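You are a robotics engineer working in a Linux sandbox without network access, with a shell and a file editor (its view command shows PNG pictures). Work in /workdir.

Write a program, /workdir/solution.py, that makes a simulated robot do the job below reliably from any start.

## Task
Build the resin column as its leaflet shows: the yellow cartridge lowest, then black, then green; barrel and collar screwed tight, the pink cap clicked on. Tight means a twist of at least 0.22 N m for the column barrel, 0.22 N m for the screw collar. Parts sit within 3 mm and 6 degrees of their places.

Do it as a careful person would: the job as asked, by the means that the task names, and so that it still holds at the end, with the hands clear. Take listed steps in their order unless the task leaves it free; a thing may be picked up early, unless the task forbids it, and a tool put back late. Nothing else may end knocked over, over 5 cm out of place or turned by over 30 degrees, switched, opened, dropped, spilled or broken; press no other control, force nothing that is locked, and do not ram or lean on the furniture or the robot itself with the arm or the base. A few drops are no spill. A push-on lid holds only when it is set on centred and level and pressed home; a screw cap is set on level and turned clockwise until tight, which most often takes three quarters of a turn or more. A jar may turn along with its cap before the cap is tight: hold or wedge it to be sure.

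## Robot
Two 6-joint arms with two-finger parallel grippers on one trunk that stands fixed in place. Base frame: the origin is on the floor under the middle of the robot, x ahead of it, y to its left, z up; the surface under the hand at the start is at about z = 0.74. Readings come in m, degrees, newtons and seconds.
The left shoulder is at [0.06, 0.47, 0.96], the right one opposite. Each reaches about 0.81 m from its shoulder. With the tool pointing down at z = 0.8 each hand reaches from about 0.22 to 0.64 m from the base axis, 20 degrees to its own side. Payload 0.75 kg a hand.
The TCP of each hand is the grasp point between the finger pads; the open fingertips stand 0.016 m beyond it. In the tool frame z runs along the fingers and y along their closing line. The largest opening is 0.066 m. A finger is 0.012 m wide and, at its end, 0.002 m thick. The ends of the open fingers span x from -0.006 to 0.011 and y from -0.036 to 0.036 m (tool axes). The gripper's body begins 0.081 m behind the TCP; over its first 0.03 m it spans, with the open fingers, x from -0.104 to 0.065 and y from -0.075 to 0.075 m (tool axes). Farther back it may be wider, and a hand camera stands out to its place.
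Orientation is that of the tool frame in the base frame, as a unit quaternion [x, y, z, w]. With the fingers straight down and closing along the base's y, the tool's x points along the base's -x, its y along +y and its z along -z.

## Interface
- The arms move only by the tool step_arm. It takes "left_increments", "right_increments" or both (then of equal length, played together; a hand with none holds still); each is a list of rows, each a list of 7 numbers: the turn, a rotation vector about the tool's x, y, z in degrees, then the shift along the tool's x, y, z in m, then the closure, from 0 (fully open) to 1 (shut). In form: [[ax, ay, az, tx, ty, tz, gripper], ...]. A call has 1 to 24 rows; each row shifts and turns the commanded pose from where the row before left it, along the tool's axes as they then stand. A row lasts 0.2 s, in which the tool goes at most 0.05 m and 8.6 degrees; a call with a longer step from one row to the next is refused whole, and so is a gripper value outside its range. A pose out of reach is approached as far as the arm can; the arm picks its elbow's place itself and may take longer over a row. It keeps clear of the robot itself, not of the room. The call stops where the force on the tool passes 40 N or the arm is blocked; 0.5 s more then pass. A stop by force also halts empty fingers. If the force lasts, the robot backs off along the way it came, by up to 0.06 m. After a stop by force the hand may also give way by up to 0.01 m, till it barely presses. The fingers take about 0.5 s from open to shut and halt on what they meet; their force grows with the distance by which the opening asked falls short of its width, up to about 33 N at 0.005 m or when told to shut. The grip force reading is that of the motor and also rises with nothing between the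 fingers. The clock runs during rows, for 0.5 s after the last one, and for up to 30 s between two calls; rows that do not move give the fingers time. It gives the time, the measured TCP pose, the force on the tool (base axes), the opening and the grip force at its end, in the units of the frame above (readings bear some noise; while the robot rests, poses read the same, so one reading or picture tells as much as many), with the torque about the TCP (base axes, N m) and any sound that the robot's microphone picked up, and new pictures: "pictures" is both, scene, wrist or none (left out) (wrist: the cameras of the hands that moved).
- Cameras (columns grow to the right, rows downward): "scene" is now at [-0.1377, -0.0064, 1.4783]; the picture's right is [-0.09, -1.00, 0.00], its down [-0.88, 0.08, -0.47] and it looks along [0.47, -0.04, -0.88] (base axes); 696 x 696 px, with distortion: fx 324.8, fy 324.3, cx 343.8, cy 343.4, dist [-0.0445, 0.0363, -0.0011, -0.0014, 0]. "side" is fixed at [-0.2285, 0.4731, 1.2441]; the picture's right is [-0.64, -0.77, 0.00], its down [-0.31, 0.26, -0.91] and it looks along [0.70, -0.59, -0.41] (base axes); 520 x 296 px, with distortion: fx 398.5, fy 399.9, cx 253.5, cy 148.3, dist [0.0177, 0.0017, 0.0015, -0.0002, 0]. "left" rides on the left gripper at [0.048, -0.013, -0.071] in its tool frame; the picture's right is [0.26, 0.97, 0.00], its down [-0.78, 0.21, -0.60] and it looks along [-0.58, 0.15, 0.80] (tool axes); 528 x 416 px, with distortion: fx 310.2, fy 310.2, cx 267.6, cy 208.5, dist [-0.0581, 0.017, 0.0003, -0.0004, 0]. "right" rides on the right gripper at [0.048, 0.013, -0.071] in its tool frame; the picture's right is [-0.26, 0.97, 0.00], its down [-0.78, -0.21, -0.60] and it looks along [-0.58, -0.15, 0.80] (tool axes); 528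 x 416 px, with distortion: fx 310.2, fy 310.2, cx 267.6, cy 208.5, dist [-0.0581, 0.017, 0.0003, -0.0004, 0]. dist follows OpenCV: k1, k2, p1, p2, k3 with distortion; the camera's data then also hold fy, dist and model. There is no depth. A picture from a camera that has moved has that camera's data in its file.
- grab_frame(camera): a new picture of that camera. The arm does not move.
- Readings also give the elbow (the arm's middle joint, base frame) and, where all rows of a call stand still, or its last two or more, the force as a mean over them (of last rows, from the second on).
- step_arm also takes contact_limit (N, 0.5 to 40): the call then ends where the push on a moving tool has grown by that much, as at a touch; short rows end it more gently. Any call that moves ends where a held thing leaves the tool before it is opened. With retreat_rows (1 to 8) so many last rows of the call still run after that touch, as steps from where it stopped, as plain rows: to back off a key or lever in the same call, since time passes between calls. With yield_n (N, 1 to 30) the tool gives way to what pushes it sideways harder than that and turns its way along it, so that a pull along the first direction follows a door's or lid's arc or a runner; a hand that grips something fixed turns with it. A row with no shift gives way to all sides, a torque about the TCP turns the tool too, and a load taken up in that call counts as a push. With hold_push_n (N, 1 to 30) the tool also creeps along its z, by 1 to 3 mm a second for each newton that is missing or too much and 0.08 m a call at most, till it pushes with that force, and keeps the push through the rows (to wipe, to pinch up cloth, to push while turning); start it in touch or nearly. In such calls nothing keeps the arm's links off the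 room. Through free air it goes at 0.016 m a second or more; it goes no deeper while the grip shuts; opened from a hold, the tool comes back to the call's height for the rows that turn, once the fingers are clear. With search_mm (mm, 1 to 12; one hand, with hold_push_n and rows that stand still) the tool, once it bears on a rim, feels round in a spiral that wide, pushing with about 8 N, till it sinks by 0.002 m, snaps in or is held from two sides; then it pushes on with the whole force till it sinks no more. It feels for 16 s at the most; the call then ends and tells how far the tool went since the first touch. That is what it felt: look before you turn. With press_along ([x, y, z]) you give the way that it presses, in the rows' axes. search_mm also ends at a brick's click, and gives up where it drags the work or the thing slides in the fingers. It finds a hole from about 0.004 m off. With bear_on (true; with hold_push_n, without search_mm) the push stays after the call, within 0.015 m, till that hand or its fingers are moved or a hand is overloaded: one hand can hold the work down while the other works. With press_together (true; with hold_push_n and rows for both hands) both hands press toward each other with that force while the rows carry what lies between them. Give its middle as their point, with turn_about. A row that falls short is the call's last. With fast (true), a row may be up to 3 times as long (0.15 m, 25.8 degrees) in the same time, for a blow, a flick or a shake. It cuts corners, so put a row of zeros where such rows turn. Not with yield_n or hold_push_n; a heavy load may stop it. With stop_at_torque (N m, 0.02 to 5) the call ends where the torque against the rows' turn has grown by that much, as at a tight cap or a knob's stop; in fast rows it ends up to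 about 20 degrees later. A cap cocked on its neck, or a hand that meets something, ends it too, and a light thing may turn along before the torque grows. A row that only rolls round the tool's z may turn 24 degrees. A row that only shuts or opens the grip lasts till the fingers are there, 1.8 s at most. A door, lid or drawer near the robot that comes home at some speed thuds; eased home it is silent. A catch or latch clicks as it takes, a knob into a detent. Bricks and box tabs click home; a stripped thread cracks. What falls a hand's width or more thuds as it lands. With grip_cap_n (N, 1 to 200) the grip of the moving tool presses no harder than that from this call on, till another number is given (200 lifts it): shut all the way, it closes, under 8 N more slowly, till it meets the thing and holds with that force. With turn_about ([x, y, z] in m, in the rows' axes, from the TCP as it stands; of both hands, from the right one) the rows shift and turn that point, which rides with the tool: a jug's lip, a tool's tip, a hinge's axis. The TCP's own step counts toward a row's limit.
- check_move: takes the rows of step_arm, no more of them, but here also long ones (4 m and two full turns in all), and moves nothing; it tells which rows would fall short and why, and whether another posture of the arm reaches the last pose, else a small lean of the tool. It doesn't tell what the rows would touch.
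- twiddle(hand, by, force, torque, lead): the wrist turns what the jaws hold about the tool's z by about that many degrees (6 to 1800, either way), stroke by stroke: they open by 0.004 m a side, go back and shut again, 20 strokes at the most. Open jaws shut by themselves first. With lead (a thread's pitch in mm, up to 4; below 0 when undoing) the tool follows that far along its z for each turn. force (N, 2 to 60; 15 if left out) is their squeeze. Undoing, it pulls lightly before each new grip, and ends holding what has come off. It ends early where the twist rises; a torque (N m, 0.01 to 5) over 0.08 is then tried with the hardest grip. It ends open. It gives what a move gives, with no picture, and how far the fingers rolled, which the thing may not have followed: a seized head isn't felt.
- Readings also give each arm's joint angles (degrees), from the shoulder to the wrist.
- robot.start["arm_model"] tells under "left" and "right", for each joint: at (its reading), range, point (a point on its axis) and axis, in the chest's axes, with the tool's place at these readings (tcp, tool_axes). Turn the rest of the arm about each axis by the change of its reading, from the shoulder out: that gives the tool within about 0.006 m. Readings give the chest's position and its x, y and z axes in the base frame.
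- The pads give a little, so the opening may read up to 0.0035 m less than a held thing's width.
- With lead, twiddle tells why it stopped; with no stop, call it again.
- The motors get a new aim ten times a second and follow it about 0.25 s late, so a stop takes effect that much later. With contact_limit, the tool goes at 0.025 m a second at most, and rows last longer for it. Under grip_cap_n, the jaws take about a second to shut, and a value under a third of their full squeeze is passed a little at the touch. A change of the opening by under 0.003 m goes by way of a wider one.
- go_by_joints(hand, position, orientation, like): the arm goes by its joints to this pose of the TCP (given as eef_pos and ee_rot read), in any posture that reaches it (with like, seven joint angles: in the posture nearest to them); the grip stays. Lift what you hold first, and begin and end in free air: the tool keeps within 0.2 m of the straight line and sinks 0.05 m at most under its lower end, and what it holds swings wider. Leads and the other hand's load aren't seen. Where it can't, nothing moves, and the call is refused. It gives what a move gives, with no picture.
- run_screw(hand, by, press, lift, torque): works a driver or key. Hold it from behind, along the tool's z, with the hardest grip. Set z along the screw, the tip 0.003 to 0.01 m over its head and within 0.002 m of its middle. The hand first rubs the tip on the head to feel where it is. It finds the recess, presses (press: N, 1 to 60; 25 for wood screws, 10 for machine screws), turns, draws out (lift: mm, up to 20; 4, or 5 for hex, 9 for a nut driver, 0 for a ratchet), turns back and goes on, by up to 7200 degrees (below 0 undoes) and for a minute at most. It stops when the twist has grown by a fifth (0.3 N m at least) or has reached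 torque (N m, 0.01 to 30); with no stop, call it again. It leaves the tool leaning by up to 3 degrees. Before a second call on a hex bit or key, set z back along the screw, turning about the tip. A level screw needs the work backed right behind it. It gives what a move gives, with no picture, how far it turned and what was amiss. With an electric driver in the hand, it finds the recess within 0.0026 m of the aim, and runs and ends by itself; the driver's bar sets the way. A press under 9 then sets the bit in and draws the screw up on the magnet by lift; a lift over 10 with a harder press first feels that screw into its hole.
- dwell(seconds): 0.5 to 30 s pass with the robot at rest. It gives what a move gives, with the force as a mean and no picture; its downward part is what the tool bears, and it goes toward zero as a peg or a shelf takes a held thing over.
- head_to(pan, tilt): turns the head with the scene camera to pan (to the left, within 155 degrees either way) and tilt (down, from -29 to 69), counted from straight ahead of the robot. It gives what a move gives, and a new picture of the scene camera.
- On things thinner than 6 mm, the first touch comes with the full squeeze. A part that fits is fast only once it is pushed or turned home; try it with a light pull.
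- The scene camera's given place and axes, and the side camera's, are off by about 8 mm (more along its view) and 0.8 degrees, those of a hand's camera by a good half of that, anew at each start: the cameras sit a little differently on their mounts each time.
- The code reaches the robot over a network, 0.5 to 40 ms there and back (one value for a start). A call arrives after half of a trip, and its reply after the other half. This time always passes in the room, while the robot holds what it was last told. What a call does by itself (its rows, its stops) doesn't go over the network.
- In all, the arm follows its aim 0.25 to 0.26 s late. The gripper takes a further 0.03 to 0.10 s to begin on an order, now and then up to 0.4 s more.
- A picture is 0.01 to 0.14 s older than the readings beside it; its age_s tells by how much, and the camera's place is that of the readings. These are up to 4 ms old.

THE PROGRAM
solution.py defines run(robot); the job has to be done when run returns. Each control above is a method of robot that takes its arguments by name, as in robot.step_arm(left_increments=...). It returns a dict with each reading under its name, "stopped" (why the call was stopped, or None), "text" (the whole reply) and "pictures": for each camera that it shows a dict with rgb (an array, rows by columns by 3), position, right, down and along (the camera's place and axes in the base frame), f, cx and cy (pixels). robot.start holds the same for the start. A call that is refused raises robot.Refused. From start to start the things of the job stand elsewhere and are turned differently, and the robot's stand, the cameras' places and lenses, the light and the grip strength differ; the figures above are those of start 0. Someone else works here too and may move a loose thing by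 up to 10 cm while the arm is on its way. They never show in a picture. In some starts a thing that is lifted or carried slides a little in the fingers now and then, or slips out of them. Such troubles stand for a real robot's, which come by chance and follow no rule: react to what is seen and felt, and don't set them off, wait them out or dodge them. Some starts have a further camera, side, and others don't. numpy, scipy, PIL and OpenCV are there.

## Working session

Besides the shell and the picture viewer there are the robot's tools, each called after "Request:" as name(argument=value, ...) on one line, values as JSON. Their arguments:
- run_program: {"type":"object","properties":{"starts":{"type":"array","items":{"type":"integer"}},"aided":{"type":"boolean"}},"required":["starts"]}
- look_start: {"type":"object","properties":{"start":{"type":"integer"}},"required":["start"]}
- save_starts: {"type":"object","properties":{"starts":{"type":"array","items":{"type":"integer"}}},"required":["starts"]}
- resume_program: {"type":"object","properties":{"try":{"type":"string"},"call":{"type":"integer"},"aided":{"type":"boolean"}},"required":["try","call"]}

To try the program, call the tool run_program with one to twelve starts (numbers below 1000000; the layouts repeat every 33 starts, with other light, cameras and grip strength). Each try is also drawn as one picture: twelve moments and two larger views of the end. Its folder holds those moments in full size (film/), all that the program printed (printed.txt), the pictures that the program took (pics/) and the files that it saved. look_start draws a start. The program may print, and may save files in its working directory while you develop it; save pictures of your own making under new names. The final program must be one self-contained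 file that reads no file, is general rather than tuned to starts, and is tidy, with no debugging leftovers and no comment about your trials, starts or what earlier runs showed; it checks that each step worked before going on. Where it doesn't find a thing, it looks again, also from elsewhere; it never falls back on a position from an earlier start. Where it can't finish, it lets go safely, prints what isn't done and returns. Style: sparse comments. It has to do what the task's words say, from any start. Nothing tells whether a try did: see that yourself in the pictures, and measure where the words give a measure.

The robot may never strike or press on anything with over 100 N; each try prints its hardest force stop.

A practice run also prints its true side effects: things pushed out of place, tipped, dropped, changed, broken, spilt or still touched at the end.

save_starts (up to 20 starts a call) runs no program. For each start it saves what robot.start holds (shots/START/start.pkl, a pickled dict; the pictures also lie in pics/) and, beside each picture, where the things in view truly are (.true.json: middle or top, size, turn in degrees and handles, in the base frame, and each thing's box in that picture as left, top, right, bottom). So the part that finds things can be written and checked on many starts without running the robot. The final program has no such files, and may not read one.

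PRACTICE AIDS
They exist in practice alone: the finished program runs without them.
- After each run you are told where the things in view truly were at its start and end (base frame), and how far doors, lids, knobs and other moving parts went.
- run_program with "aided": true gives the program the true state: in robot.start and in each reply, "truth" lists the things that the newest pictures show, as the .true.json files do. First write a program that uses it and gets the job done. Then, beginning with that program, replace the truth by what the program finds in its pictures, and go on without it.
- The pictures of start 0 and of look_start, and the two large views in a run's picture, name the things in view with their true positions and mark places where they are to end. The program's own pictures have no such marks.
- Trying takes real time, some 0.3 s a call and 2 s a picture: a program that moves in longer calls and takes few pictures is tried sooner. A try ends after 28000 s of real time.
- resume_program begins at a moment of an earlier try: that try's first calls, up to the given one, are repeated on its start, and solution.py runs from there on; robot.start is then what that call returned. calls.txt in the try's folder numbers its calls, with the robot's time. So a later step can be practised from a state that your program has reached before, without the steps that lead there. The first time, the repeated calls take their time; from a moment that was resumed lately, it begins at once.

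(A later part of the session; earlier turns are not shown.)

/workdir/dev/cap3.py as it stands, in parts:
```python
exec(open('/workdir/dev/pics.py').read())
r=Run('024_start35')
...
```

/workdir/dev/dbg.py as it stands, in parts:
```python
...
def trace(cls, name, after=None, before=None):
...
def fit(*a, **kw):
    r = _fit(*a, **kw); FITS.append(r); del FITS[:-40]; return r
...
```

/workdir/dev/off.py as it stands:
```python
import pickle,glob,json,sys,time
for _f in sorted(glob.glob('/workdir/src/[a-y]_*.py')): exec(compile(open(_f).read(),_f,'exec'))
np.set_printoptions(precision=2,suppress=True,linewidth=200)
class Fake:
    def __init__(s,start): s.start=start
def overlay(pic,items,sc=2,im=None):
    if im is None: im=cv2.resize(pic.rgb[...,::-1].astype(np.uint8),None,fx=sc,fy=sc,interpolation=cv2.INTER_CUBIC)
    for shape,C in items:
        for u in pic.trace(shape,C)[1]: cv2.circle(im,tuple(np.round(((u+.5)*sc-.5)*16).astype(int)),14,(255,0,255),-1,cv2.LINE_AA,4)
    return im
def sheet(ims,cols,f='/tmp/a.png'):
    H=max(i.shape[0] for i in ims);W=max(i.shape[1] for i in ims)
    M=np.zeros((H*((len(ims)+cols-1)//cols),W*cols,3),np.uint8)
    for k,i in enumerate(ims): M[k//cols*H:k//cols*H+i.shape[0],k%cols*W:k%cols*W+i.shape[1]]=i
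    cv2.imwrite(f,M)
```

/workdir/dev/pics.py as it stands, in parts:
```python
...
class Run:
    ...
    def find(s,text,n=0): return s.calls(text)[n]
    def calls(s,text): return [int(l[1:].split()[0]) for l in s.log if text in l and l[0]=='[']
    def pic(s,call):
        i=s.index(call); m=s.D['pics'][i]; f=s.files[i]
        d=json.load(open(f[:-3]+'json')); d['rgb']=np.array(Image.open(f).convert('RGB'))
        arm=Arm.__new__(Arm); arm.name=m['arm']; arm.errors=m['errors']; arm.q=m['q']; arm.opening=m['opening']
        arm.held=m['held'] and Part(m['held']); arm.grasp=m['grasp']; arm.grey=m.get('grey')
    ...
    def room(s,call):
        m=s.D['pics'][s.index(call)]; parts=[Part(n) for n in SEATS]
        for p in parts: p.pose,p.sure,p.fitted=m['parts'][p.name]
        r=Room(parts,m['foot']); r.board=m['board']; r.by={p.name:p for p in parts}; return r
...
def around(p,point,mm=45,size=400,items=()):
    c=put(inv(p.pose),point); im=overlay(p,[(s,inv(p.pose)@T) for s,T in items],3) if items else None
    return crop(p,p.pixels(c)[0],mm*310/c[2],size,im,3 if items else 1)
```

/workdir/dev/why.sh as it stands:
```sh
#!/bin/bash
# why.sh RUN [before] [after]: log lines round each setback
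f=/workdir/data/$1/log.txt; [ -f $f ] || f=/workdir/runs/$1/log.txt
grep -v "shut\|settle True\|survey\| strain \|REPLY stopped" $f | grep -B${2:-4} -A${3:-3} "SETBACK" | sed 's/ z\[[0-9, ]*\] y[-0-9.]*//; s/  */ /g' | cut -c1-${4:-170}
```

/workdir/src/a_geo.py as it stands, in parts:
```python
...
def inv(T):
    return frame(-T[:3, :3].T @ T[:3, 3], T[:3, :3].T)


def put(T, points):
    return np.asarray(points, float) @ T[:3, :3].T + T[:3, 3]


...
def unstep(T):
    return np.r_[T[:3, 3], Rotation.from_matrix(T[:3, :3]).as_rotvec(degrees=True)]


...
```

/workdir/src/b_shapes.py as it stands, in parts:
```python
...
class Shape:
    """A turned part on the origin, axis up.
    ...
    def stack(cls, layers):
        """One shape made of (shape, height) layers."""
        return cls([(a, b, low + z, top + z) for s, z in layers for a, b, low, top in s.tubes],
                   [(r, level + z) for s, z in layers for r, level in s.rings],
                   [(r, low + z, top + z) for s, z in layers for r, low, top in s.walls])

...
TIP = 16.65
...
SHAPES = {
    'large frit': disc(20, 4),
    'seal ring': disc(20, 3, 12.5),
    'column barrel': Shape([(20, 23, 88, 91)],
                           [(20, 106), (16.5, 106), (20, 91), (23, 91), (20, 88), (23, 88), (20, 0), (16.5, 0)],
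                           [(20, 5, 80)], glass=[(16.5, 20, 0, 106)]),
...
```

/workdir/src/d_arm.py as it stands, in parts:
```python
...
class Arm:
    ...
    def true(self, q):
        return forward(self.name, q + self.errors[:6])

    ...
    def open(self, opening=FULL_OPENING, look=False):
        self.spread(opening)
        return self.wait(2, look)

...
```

View /tmp/a.png

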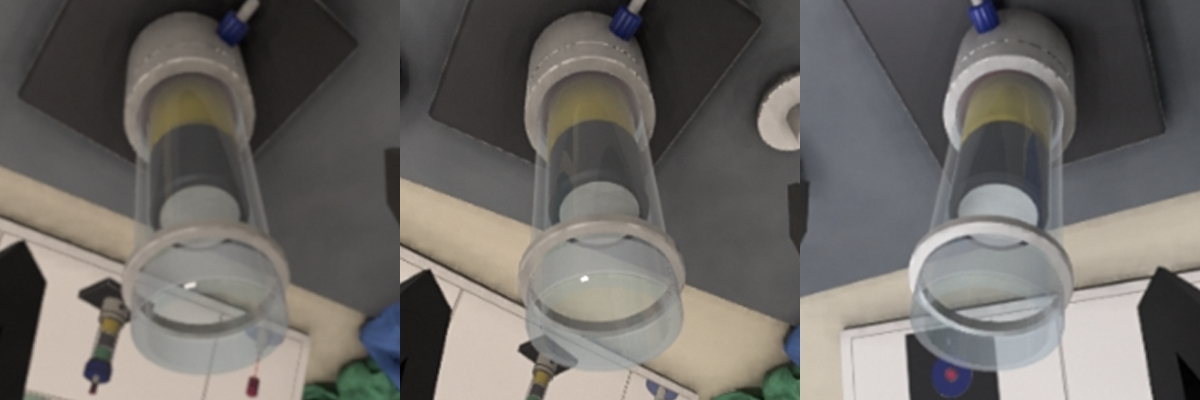

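```bash
cd /workdir && for s in 59 64 50; do echo "=== $s"; dev/why.sh 029_start$s 3 4 190; done
```

```text
=== 59
[112 328] stroke 180 [ 1.59 -0.05 55.86 -0.63 -0.31] F[4.0, -2.3, -2.4] M[0.14, -0.04, -0.04] roll 0.08 open 39.4 next 11.25
[117 340] stroke 240 [ 0.47 1.75 53.76 -0.4 -0.56] F[-0.3, -0.5, -1.7] M[0.09, -0.22, 0.1] roll 0.07 open 39.5 next 11.25
[123 352] stroke 300 [-1. -0.29 56.18 -0.4 -0.28] F[-6.9, 3.8, -5.8] M[-0.15, -0.13, 0.06] roll 0.01 open 39.2 next 11.25
[132 367] SETBACK the column barrel is not in the fingers
[132 367] let go column barrel
[135 373] column [ 0. 0. 0.24 0. -0. 0. ] [573.48 20.85 747.1 ] T[568, 23, 778] t0 @135
[135 373] inspect column barrel [-0.3 0.3 55.7] tilt 0.1 55:0.31 56:0.46 59:0.38 T[568, 22, 857] t0 @135
[135 373] place column barrel [573.2 21.2 855.8] tilt 0.0 T[568, 22, 857] t0 @135
--
[329 730] place small frit [571. 22.8 892.1] tilt 0.0 T[565, 24, 893] t0 @329
[329 730] PLAN column head left cost 47 tilt 35 az 15 turn -41 sweep 0 none
[330 734] seen column head 0.69 [537.1 221.4 767.2] tilt 0.2 [-8.83 2.49 -0.69] T[532, 223, 770] t0 @330
[330 734] SETBACK the column head has moved
[331 738] column [-0.31 0.79 0.29 -0. -0. 0.11] [571.03 22.75 747.1 ] T[565, 25, 777] t0 @331
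[331 738] PLAN column head left cost 48 tilt 35 az 15 turn -41 sweep 0 none
[332 743] seen column head 0.67 [537.3 221.8 766.9] tilt 0.3 [ 0.28 0.32 -0.26] T[532, 223, 770] t0 @332
[333 745] seen column head 0.67 [537.3 221.7 767.2] tilt 0.4 [ 0.01 -0.01 0.32] T[532, 223, 770] t0 @333
--
[512 1059] place screw collar [571. 22.8 903.6] tilt 0.0 T[564, 25, 905] t0 @512
[512 1059] PLAN luer cap left cost 55 tilt 40 az 30 turn -41 sweep 0 none
[514 1068] seen luer cap 0.62 [487.2 89.8 755. ] tilt 0.1 [-8.81 3.05 -0.11] T[482, 91, 757] t0 @514
[514 1068] SETBACK the luer cap has moved
[516 1074] column [-0.56 1.73 0.29 0.02 -0.01 -0.34] [571.03 22.75 747.1 ] T[564, 26, 777] t0 @516
[516 1074] PLAN luer cap left cost 55 tilt 40 az 30 turn -41 sweep 0 none
[517 1080] seen luer cap 0.62 [487.2 90.4 754.9] tilt 0.1 [ 0.09 0.61 -0.06] T[482, 91, 757] t0 @517
[518 1082] seen luer cap 0.63 [487.2 90.5 755. ] tilt 0.2 [0. 0.13 0.06] T[482, 91, 757] t0 @518
=== 64
[85 296] PLAN seal ring right cost 62 tilt 30 az 0 turn 44 sweep 0 none
[86 300] seen seal ring 0.31 [516.5 -24.2 804.9] tilt 0.1 [-2.04 -0.26 0.86] T[519, -33, 806] t18 @86
[87 302] seen seal ring 0.30 [516.8 -24.5 804.6] tilt 0.1 [ 0.28 -0.27 -0.34] T[519, -33, 806] t18 @87
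[96 313] SETBACK stopped in row 1 (right hand): the held thing left the tool; the commanded pose is now the measured one
[96 313] let go seal ring
[99 320] column [ 0.14 -0.21 -0.08 0. 0. 0.06] [518.88 -24.01 746.31] T[520, -30, 778] t0 @99
[99 320] dropped in seal ring True 0.85 0.0
[99 320] inspect seal ring [ 0. 0. 50.] tilt 0.0 T[519, -30, 800] t0 @99
--
[210 562] place black cartridge [518.9 -24. 844.3] tilt 0.0 T[519, -30, 846] t0 @210
[210 562] PLAN green cartridge right cost 11 tilt 30 az 60 turn 44 sweep 0 none
[211 566] seen green cartridge 0.01 [364.1 126.6 761.6] tilt 0.0 [12.64 -1.45 0.32] T[328, 124, 756] t90 @211
[211 566] SETBACK the green cartridge is not where it was
[212 570] column [-0.65 0.73 -0.19 0. -0.01 -0.69] [518.88 -24.01 746.31] T[519, -29, 778] t0 @212
[212 570] LOCATE green cartridge
[218 599] closely green cartridge [322. 127. 754.] 0.46 [322.2 127.3 754.2] tilt 91.0 T[328, 124, 756] t90 @218
[218 599] place green cartridge [322.2 127.3 754.3] tilt 91.0 T[328, 124, 756] t90 @218
--
[231 637] seen green cartridge 0.69 [501.1 110.9 762. ] tilt 90.1 [-0.04 0.01 -0.07] T[507, 104, 765] t90 @231
[235 644] gauge [ 0.77 0.08 1.05 0.04 0.14 -0. ] 0.73/0.73 z 36.9 open 30.5 T[506, 105, 786] t89 @235
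[237 652] gauge [ 0.01 -0.13 0.04 -0.05 -0.22 0. ] 0.80/0.80 z 175.6 open 30.5 T[522, -31, 938] t1 @237
[237 652] SETBACK the column is not where it was
[237 652] PUT AWAY green cartridge
[241 664] let go green cartridge
[244 670] column [ 0. 0. 0.18 -0.01 0.03 0. ] [517.9 -22.13 746.31] T[519, -29, 777] t0 @244
[244 670] LOCATE green cartridge
--
[318 846] seen screw collar 0.70 [577.1 111.5 756.8] tilt 0.2 [-2.63 0.59 0.19] T[582, 103, 759] t0 @318
[319 847] seen screw collar 0.68 [576.5 111.7 757.4] tilt 0.4 [-0.58 0.11 0.55] T[582, 103, 759] t0 @319
[330 862] gauge [ 1. -0.07 0.48 -0.07 -0.43 0. ] 0.76/0.76 z 21.5 open 50.1 T[581, 102, 779] t0 @330
[330 862] SETBACK the screw collar sits askew in the fingers
[330 862] PUT AWAY screw collar
[333 869] let go screw collar
[336 875] column [-0.08 -0.13 0.35 0.02 -0.01 0.2 ] [517.9 -22.13 746.31] T[519, -29, 777] t0 @336
[336 875] LOCATE screw collar
=== 50
[158 453] PLAN black cartridge left cost 76 tilt -40 az -180 turn -45 sweep 0 [338.1 143. 748.1] tilt 0.0
[160 459] seen black cartridge 0.15 [336.7 143. 762.9] tilt 89.9 [-1.22 0.03 -1.2 ] T[334, 141, 764] t90 @160
[161 461] seen black cartridge 0.15 [336.7 143.3 763.2] tilt 90.0 [-0.05 0.31 0.35] T[334, 141, 764] t90 @161
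[161 461] SETBACK the black cartridge is not where it was
[162 466] column [ 0.45 0.71 -0.31 0.02 -0.04 -0.04] [472.87 173.8 748.09] T[470, 171, 778] t0 @162
[162 466] LOCATE black cartridge
[167 491] closely black cartridge [337. 142. 763.] 0.28 [336.9 142.7 764.1] tilt 89.5 T[334, 141, 764] t90 @167
[167 491] place black cartridge [336.9 142.7 764.1] tilt 89.5 T[334, 141, 764] t90 @167
```

```bash
cd /workdir && awk '/PLAN seal/{f=1} /PLAN column barrel/{f=0} f' data/029_start64/log.txt | sed -n 5,20p | cut -c1-200; cat > /tmp/t.py <<'E'
exec(open('/workdir/dev/pics.py').read())
R=Run('029_start64'); ims=[]
p=R.pic(237); room=R.room(237); sh=Shape.stack([(SHAPES['column barrel'],53)])
r=fit(sh,[p],room.foot,[1.5,1.5,.3,.05,.05,.3],(5,3,2)); print(r.score,len(p.trace(sh,inv(p.pose)@r.pose)[0]),unstep(inv(room.foot)@r.pose))
ims.append(cv2.resize(overlay(p,[(sh,inv(p.pose)@room.foot)],2),None,fx=.75,fy=.75))
p=R.pic(85); room=R.room(85)
ims.append(around(p,put(room.foot,[0,0,58]),45,600))
sheet(ims,2)
E
python /tmp/t.py; grep -h " align " data/027*/log.txt data/029*/log.txt | awk '{print $NF}' | sort -n | head -20 | tr '\n' ' '
```

```text
[76 278] shut 12 [0.   0.39 0.2 ] open 38.6
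[77 280] gauge [ 3.3  -0.13 -0.02 -1.24 -0.39 -0.  ] 0.19/0.41 z 31.8 open 38.6 T[419, -146, 785] t7 z[781, 789] y-89.0 @77
[78 286] gauge [-0.11  0.03  0.26 -1.15  0.13 -0.  ] 0.37/0.40 z 73.8 open 38.6 T[518, -31, 827] t6 z[823, 830] y-135.0 @78
[79 287] gauge [ 0.12  0.02 -0.11 -1.03  0.45 -0.  ] 0.42/0.46 z 63.8 open 38.6 T[518, -31, 817] t5 z[814, 820] y-135.0 @79
[79 287] align [-0.38 -0.63  0.32] 0.85
[81 290] settle True 1 [ 0.37 -0.07  0.65]
[82 291] gauge [-0.24 -0.16  0.21 -0.6  -0.08 -0.  ] 0.40/0.42 z 59.8 open 38.6 T[518, -33, 813] t4 z[810, 816] y-135.0 @82
[82 291] hover 58.8 [ 0.74 -0.46 59.77 -0.39  0.33]
[82 291] let go seal ring
[85 296] column [-0.19 -0.36  0.09  0.01 -0.    0.33] [518.88 -24.01 746.31] T[520, -30, 778] t0 z[748, 807] y-90.0 @85
[85 296] dropped in seal ring False 0.75 0.16
[85 296] inspect seal ring [-0.4  0.  56.3] tilt 1.4 55:0.27 56:0.39 57:0.38 61:0.25 T[519, -33, 806] t18 z[797, 815] y-136.0 @85
[85 296] place seal ring [518.5 -24.  804.1] tilt 0.0 T[519, -33, 806] t18 z[797, 815] y-136.0 @85
[85 296] PLAN seal ring  right cost 62 tilt 30 az 0 turn 44 sweep 0 none
[86 300] seen seal ring 0.31 [516.5 -24.2 804.9] tilt 0.1 [-2.04 -0.26  0.86] T[519, -33, 806] t18 z[797, 815] y-136.0 @86
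[87 302] seen seal ring 0.30 [516.8 -24.5 804.6] tilt 0.1 [ 0.28 -0.27 -0.34] T[519, -33, 806] t18 z[797, 815] y-136.0 @87
0.2868914392558499 205 [ 0.61 -0.46  0.09  0.    0.    0.  ]
0.31 0.35 0.38 0.46 0.46 0.47 0.47 0.48 0.48 0.48 0.51 0.53 0.53 0.53 0.53 0.53 0.54 0.54 0.54 0.54 
```

View /tmp/a.png

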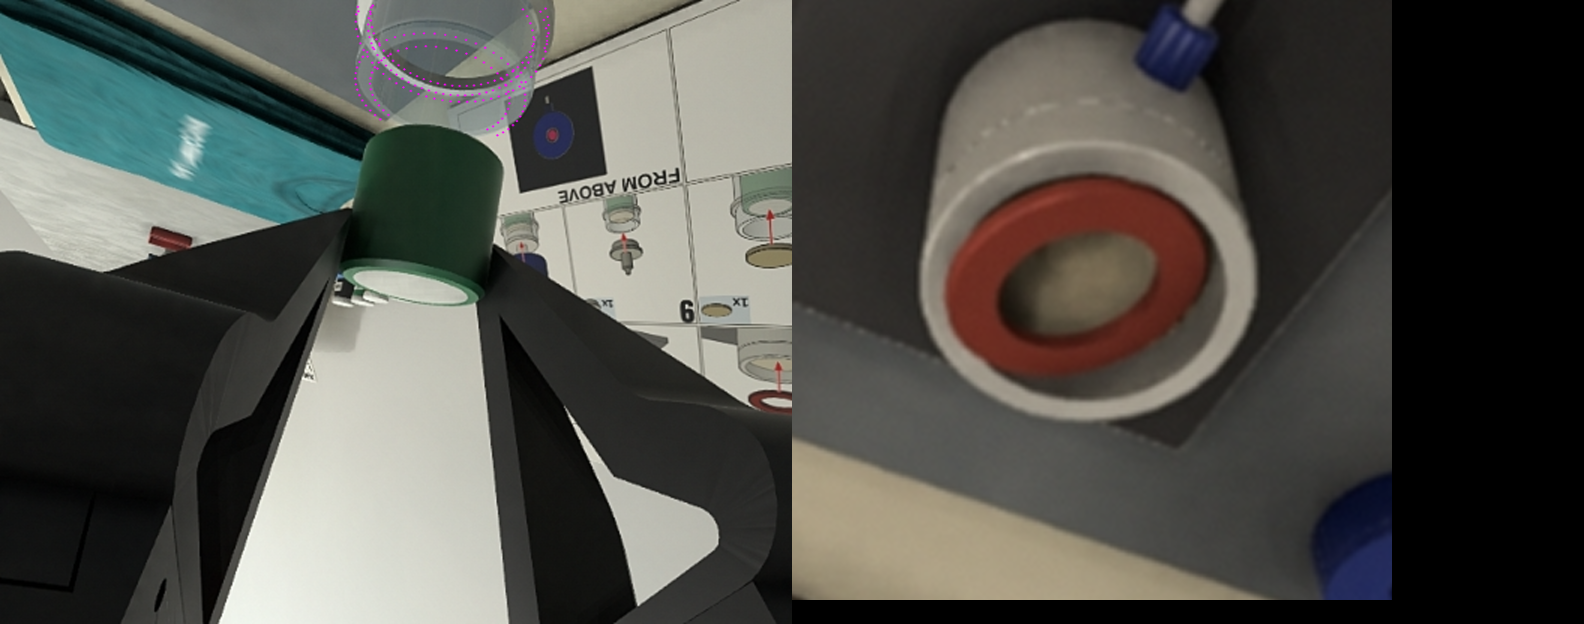

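```bash
cd /workdir && cat > /tmp/t.py <<'E'
exec(open('/workdir/dev/pics.py').read())
for n in ('029_start54','029_start64'):
    R=Run(n); a=R.find('PLAN seal'); b=[c for c in R.calls('gauge') if c>a][0]
    print('\n'.join(l[:150] for l in R.log if l[:1]=='[' and a<=int(l[1:].split()[0])<=b and 'place' not in l and 'insp' not in l and 'column' not in l and 'dropped' not in l))
    arm=R.pic(b).arm
    for p in R.D['plays']:
        if a+2<p['call']<b: print(p['call'],p['by'],put(arm.true(p['q1']),[7,0,TIP]),(p['targets'][-1]-p['q0'])[:3],(p['targets'][0]-p['targets'][-1])[:3])
ims=[]
for n in ('029_start54','029_start64'):
    R=Run(n); a=R.find('PLAN seal'); b=[c for c in R.calls('gauge') if c>a][0]
    for c in (a+2,b):
        p=R.pic(c); T=p.arm.true(p.q)@p.meta['grasp'] if p.meta['held'] else R.room(c).by['seal ring'].pose
        ims.append(around(p,T[:3,3],35,400,[(SHAPES['seal ring'],T)]))
sheet(ims,4)
E
python /tmp/t.py
```

```text
[63 221] PLAN seal ring  right cost 32 tilt 20 az 90 turn 44 sweep 0 none
[64 225] seen seal ring 0.69 [ 414.2 -145.2  755.4] tilt 0.0 [ 0.68 -0.47 -1.12] T[420, -145, 760] t0 z[758, 761] y-90.0 @64
[65 227] seen seal ring 0.66 [ 414.2 -145.1  755.8] tilt 0.1 [-0.03  0.12  0.4 ] T[420, -145, 760] t0 z[758, 761] y-90.0 @65
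[75 240] settle True 9 [1.14 0.77 0.34]
[76 241] shut 12 [-0.31  0.1   0.11] open 39.1
[77 243] gauge [-0.23 -0.29  0.98 -1.17 -0.43 -0.  ] 0.54/0.57 z 32.5 open 39.1 T[421, -147, 783] t3 z[780, 786] y-90.0 @77
66 follow [ 413.67 -146.48  755.61] [ 0.66  2.71 -1.38] [ 0.08  0.48 -0.25]
67 settle [ 413.67 -146.39  755.71] [ 0.14  0.14 -0.29] [ 0.13  0.7  -0.33]
68 settle [ 414.67 -144.79  756.71] [ 0.13  0.15 -0.29] [ 0.17  0.74 -0.42]
69 settle [ 413.97 -146.11  754.44] [ 0.04  0.13 -0.03] [0.   0.77 0.  ]
70 settle [ 414.96 -144.9   754.72] [ 0.12 -0.1  -0.11] [ 0.18 -0.68 -0.41]
71 settle [ 413.42 -146.1   753.54] [ 0.07 -0.2   0.15] [ 0.   -0.75  0.32]
72 settle [ 413.27 -146.33  753.65] [ 0.08 -0.2  -0.12] [ 0.   -0.79 -0.37]
73 settle [ 414.09 -145.73  755.04] [ 0.09 -0.16 -0.17] [ 0.18 -0.81 -0.41]
74 settle [ 415.5  -144.12  756.56] [ 0.09 -0.03 -0.1 ] [ 0.19  0.   -0.42]
75 settle [ 415.34 -143.92  756.06] [ 0.03 -0.01  0.19] [0.   0.   0.33]
[69 265] PLAN seal ring  right cost 35 tilt 25 az 90 turn 44 sweep 0 none
[70 269] seen seal ring 0.66 [ 420.1 -141.   756.4] tilt 0.0 [ 1.6  -0.36 -2.14] T[420, -146, 760] t0 z[758, 761] y-90.0 @70
[71 271] seen seal ring 0.59 [ 419.8 -141.   757.1] tilt 0.0 [-0.3  -0.03  0.7 ] T[420, -146, 760] t0 z[758, 761] y-90.0 @71
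[75 276] settle True 3 [ 0.15  0.08 -0.47]
[76 278] shut 12 [0.   0.39 0.2 ] open 38.6
[77 280] gauge [ 3.3  -0.13 -0.02 -1.24 -0.39 -0.  ] 0.19/0.41 z 31.8 open 38.6 T[419, -146, 785] t7 z[781, 789] y-89.0 @77
72 follow [ 419.88 -141.94  755.85] [ 0.97  2.45 -0.92] [ 0.06  0.47 -0.23]
73 settle [ 419.53 -140.85  756.06] [ 0.14 -0.11 -0.07] [ 0.13 -0.7  -0.33]
74 settle [ 419.52 -140.82  756.15] [ 0.01 -0.12  0.01] [ 0.   -0.74  0.  ]
75 settle [ 419.96 -140.52  756.57] [ 0.  -0.1 -0. ] [ 0.   -0.76  0.  ]
```

View /tmp/a.png

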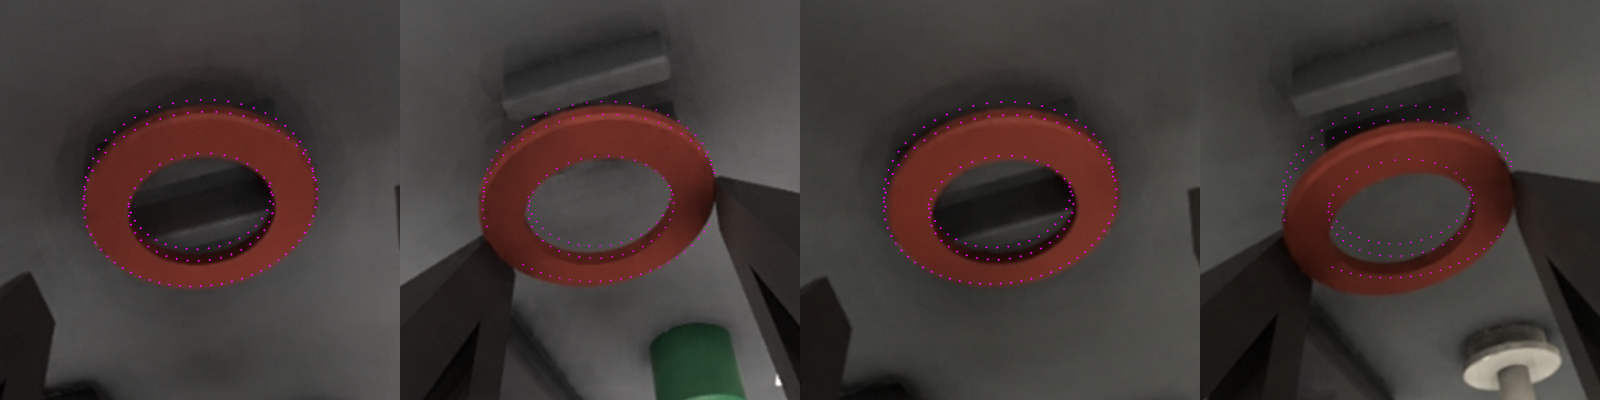

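```bash
cd /workdir && ls && wc -l src/* && cat build.sh && cat src/a_geo.py src/b_shapes.py
```

```text
__pycache__
build.sh
data
dev
pics
runs
shots
solution.py
src
start0
summ.py
  105 src/a_geo.py
  162 src/b_shapes.py
  149 src/c_vision.py
  175 src/d_arm.py
   58 src/e_calib.py
  279 src/f_plan.py
  220 src/g_look.py
  161 src/h_scout.py
  365 src/i_job.py
 1674 total
#!/bin/bash
# build.sh [extra dev files]
cd /workdir; cat src/[a-y]_*.py "$@" > solution.py; python -m py_compile solution.py && wc -l solution.py
import re
from collections import namedtuple
from functools import cached_property, lru_cache
from itertools import product

import numpy as np
import cv2
from scipy.spatial.transform import Rotation

# Lengths are in mm; poses are 4 x 4 matrices in the base frame.
SHOULDER = {'left': np.array([60., 470, 960]), 'right': np.array([60., -470, 960])}
UPPER, FORE, HAND = 305.9, 300.0, 199.7
FLANGE = np.array([[0, 0, 1], [0, 1, 0], [-1, 0, 0.]])
UP = np.array([0, 0, 1.])


def unit(v):
    v = np.asarray(v, float)
    return v / (np.linalg.norm(v, axis=-1, keepdims=True) + 1e-12)


def rot(degrees):
    return cv2.Rodrigues(np.radians(np.asarray(degrees, float)))[0]


def frame(p=(0, 0, 0), R=None):
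    T = np.eye(4)
    T[:3, 3] = p
    if R is not None:
        T[:3, :3] = R
    return T


def upright(z, azimuth=0):
    return frame([0, 0, z], rot([0, 0, azimuth]))


def inv(T):
    return frame(-T[:3, :3].T @ T[:3, 3], T[:3, :3].T)


def put(T, points):
    return np.asarray(points, float) @ T[:3, :3].T + T[:3, 3]


def step(x):
    return frame(x[:3], rot(x[3:6]))


def unstep(T):
    return np.r_[T[:3, 3], Rotation.from_matrix(T[:3, :3]).as_rotvec(degrees=True)]


def span(A, B):
    """The distance and the angle between two poses."""
    return np.linalg.norm(unstep(inv(A) @ B).reshape(2, 3), axis=1)


def lean(azimuth, tilt):
    """Tool axes: the fingers point down and lean towards the azimuth, closing level."""
    return rot([0, 0, azimuth]) @ rot([0, 180 - tilt, 0])


def tilt_of(T):
    return np.degrees(np.arccos(np.clip(T[2, 2], -1, 1)))


def levelled(T):
    """T turned about its own z till its y is level."""
    return T @ upright(0, np.degrees(np.arctan2(-T[2, 1], -T[2, 0])) if tilt_of(T) > 3 else
                       -np.degrees(np.arctan2(T[1, 0], T[0, 0])))


def forward(hand, q):
    R = rot([0, 0, q[0]]) @ rot([0, q[1], 0])
    p = SHOULDER[hand] + R[:, 2] * UPPER
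    R = R @ rot([0, q[2] - 90, 0])
    p = p + R[:, 0] * FORE
    R = R @ rot([q[3], 0, 0]) @ rot([0, q[4], 0])
    return frame(p + R[:, 0] * HAND, R @ rot([q[5], 0, 0]) @ FLANGE)


def bearing(hand, point):
    d = point - SHOULDER[hand]
    return np.degrees(np.arctan2(d[1], d[0]))


def stretch(hand, T):
    return np.linalg.norm(T[:3, 3] - HAND * T[:3, 2] - SHOULDER[hand])


def inverse(hand, T):
    w = T[:3, 3] - HAND * T[:3, 2] - SHOULDER[hand]
    elbow = np.arccos(np.clip((w @ w - UPPER ** 2 - FORE ** 2) / (2 * UPPER * FORE), -1, 1))
    pitch = np.arctan2(np.hypot(w[0], w[1]), w[2])
    pitch -= np.arctan2(FORE * np.sin(elbow), UPPER + FORE * np.cos(elbow))
    q = np.degrees([np.arctan2(w[1], w[0]), pitch, elbow])
    M = (rot([0, 0, q[0]]) @ rot([0, q[1] + q[2] - 90, 0])).T @ T[:3, :3] @ FLANGE.T
    wrist = [np.arctan2(M[1, 0], -M[2, 0]), np.arccos(np.clip(M[0, 0], -1, 1)), np.arctan2(M[0, 1], M[0, 2])]
    return np.r_[q, np.degrees(wrist)]


def blend(A, B, s):
    turn = unstep(inv(A) @ B)[3:]
    return frame(A[:3, 3] + s * (B[:3, 3] - A[:3, 3]), A[:3, :3] @ rot(s * turn))


def circle(r, z, n):
    a = (np.arange(n) + .5) * 2 * np.pi / n
    return np.c_[r * np.cos(a), r * np.sin(a), np.full(n, z)], np.c_[-np.sin(a), np.cos(a), np.zeros(n)]


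def line(a, b, n):
    a, b = np.array(a, float), np.array(b, float)
    return a + (np.arange(n)[:, None] + .5) / n * (b - a), np.tile(unit(b - a), (n, 1))


def joined(pieces):
    return [np.concatenate(column) for column in zip(*pieces)]


class Shape:
    """A turned part on the origin, axis up.

    Tubes and glass are (bore, radius, bottom, top), rings are visible edges (radius, height) and walls are
    visible flanks (radius, bottom, top). Marks tell its ends apart: (lighter ring, darker ring, log contrast).
    """

    def __init__(self, tubes, rings, walls=(), glass=(), marks=()):
        self.tubes, self.rings, self.walls, self.marks = tubes, rings, walls, marks
        self.bulk = [*tubes, *glass]
        self.radius = max(t[1] for t in self.bulk)
        self.height = max(t[3] for t in self.bulk)
        self.middle = self.height / 2 * UP
        self.edges = joined([circle(r, z, int(np.clip(3 * r, 20, 60))) for r, z in rings])

    @classmethod
    def stack(cls, layers):
        """One shape made of (shape, height) layers."""
        return cls([(a, b, low + z, top + z) for s, z in layers for a, b, low, top in s.tubes],
                   [(r, level + z) for s, z in layers for r, level in s.rings],
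                   [(r, low + z, top + z) for s, z in layers for r, low, top in s.walls])

    def turned(self, T, degrees):
        """The pose T, turned about the shape's middle."""
        return T @ frame(self.middle, rot(degrees)) @ frame(-self.middle)

    def hides(self, points, eye, skin=.35):
        hidden = np.zeros(len(points), bool)
        d = eye - points
        dz = np.where(abs(d[:, 2]) < 1e-6, 1e-6, d[:, 2])
        a = (d[:, :2] ** 2).sum(1) + 1e-9
        b = (points[:, :2] * d[:, :2]).sum(1)
        c = (points[:, :2] ** 2).sum(1)
        for bore, radius, bottom, top in self.tubes:
            ends = (np.array([[bottom + skin], [top - skin]]) - points[:, 2]) / dz
            t0, t1 = np.maximum(ends.min(0), 0), np.minimum(ends.max(0), 1)
            t = np.stack([np.minimum(np.maximum(-b / a, t0), t1), t0, t1])
            r2 = a * t * t + 2 * b * t + c
            inside = r2.max(0) > ((bore + skin) ** 2 if bore else -1)
            hidden |= (t1 > t0) & (r2[0] < (radius - skin) ** 2) & inside
        return hidden

    @cached_property
    def skin(self):
        """Points on the solid surface, and their normals."""
        pieces = []
        for bore, radius, bottom, top in self.tubes:
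            for r, (z, side) in product(np.linspace(bore, radius, 4)[1:3], ((top, 1), (bottom, -1))):
                pieces.append((circle(r, z, 10)[0], np.tile(side * UP, (10, 1))))
            for z in np.linspace(bottom, top, int(top - bottom) // 7 + 2)[1:-1]:
                pieces.append((circle(radius, z, 20)[0], circle(1, 0, 20)[0]))
        return joined(pieces)

    @cached_property
    def rims(self):
        return np.concatenate([circle(t[1], z, 20)[0] for t in self.bulk for z in t[2:]])

    def outline(self, eye):
        pieces = [self.edges]
        for r, bottom, top in self.walls:
            spread = np.arccos(r / max(r, np.hypot(eye[0], eye[1])))
            for a in np.arctan2(eye[1], eye[0]) + np.array([-spread, spread]):
                x, y = r * np.cos(a), r * np.sin(a)
                pieces.append(line([x, y, bottom], [x, y, top], int(np.clip((top - bottom) / 2.5, 3, 24))))
        points, tangents = joined(pieces)
        seen = ~self.hides(points, eye)
        return points[seen], tangents[seen]


class Foot(Shape):
    def outline(self, eye):
        pieces = [Shape.outline(self, eye)]
        for quarter in range(4):
            R = rot([0, 0, 90 * quarter])
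            e = eye @ R
            if e[0] < PLATE - 5:
                x, z = PLATE - FILLET, PLATE_TOP - FILLET
                d = unit([e[0] - x, 0, e[2] - z])
                points, tangents = line([x, 5 - x, z], [x, x - 5, z], 16)
                points = (points + FILLET * np.array([d[2], 0, -d[0]])) @ R.T
                seen = ~self.hides(points, eye)
                pieces.append((points[seen], tangents[seen] @ R.T))
        return joined(pieces)


class Fingers:
    """Both fingers in the tool frame."""

    def __init__(self, opening):
        self.gap = opening / 2

    def outline(self, eye):
        pieces = []
        for side in (-1, 1):
            far = [[-1.65 - .354 * d, side * (self.gap + .097 * d), TIP - d] for d in (2, 45)]
            near = [[8.18 + .202 * d, side * (self.gap + 1.8 + .433 * d), TIP - d] for d in (2, 32)]
            end = [[x, side * self.gap, TIP] for x in (0, 6.7)]
            pieces += [line(*far, 25), line(*near, 25), line(*end, 8)]
        return joined(pieces)

    def hides(self, points, eye, margin=1.5):
        hidden = np.zeros(len(points), bool)
        for side in (-1, 1):
            normals = np.array([[0, 0, 1], [-1, 0, .354], [1, 0, .202], [0, -side, -.097], [0, side, .433]])
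            limits = np.array([0, 1.65, 8.18, -self.gap, self.gap + 1.8]) + margin
            room = limits - (points - [0, 0, TIP]) @ normals.T
            rate = (eye - points) @ normals.T
            t = room / np.where(abs(rate) < 1e-9, 1e-9, rate)
            hidden |= np.where(rate < 0, t, 0).max(1).clip(0) < np.where(rate >= 0, t, 1).min(1).clip(None, 1)
        return hidden


TIP = 16.65
PLATE, PLATE_TOP, FILLET = 55, 16, 3
RIM, SOCKET = 58, 46
TABLE, BOARD = 740, 8

FOOT = Foot([(20.45, 24.5, SOCKET, RIM), (20.45, 25, SOCKET, RIM - .5), (0, 25, 0, SOCKET)],
            [(20.45, RIM), (25, RIM - .5), (25, PLATE_TOP)], [(25, 24, 56)])
PEDESTAL = Shape([*FOOT.tubes, (0, PLATE + 4, 0, PLATE_TOP)], FOOT.rings)


def disc(radius, height, bore=0):
    rings = [(radius, height), (radius, 0)] + ([(bore, height), (bore, 0)] if bore else [])
    return Shape([(bore, radius, 0, height)], rings)


CARTRIDGE = Shape([(0, 16, 1.2, 28.8), (0, 14.8, 0, 30)],
                  [(12.8, 30), (14.8, 30), (16, 28.8), (16, 1.2), (14.8, 0), (12.8, 0)], [(16, 3, 27)])
SHAPES = {
    'large frit': disc(20, 4),
    'seal ring': disc(20, 3, 12.5),
    'column barrel': Shape([(20, 23, 88, 91)],
                           [(20, 106), (16.5, 106), (20, 91), (23, 91), (20, 88), (23, 88), (20, 0), (16.5, 0)],
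                           [(20, 5, 80)], glass=[(16.5, 20, 0, 106)]),
    'yellow cartridge': CARTRIDGE,
    'black cartridge': CARTRIDGE,
    'green cartridge': CARTRIDGE,
    'small frit': disc(16, 4),
    'column head': Shape([(0, 16, 0, 10), (0, 20, 10, 13), (0, 6.35, 13, 33), (0, 3, 33, 41)],
                         [(20, 13), (20, 10), (16, 0), (6.35, 33), (6.35, 13), (2.8, 41)], [(6.35, 15, 31)]),
    'screw collar': Shape([(8, 25, 16, 20), (20.5, 25, 0, 16)], [(25, 20), (8, 20), (8, 16), (25, 0), (20.5, 0)], [(25, 2, 18)]),
    'luer cap': Shape([(0, 6.4, 8, 15), (3.3, 6.3, 0, 8), (0, 5.6, 8, 16)],
                      [(5.6, 16), (6.4, 15.1), (6.2, 0), (3.3, 0)], [(6.35, 2, 14)],
                      marks=[((4.8, 0), (1.5, 0), .3), ((6.4, 11), (6.4, 8.8), .12), ((6.4, 6.6), (6.4, 8.8), .12)]),
}
```

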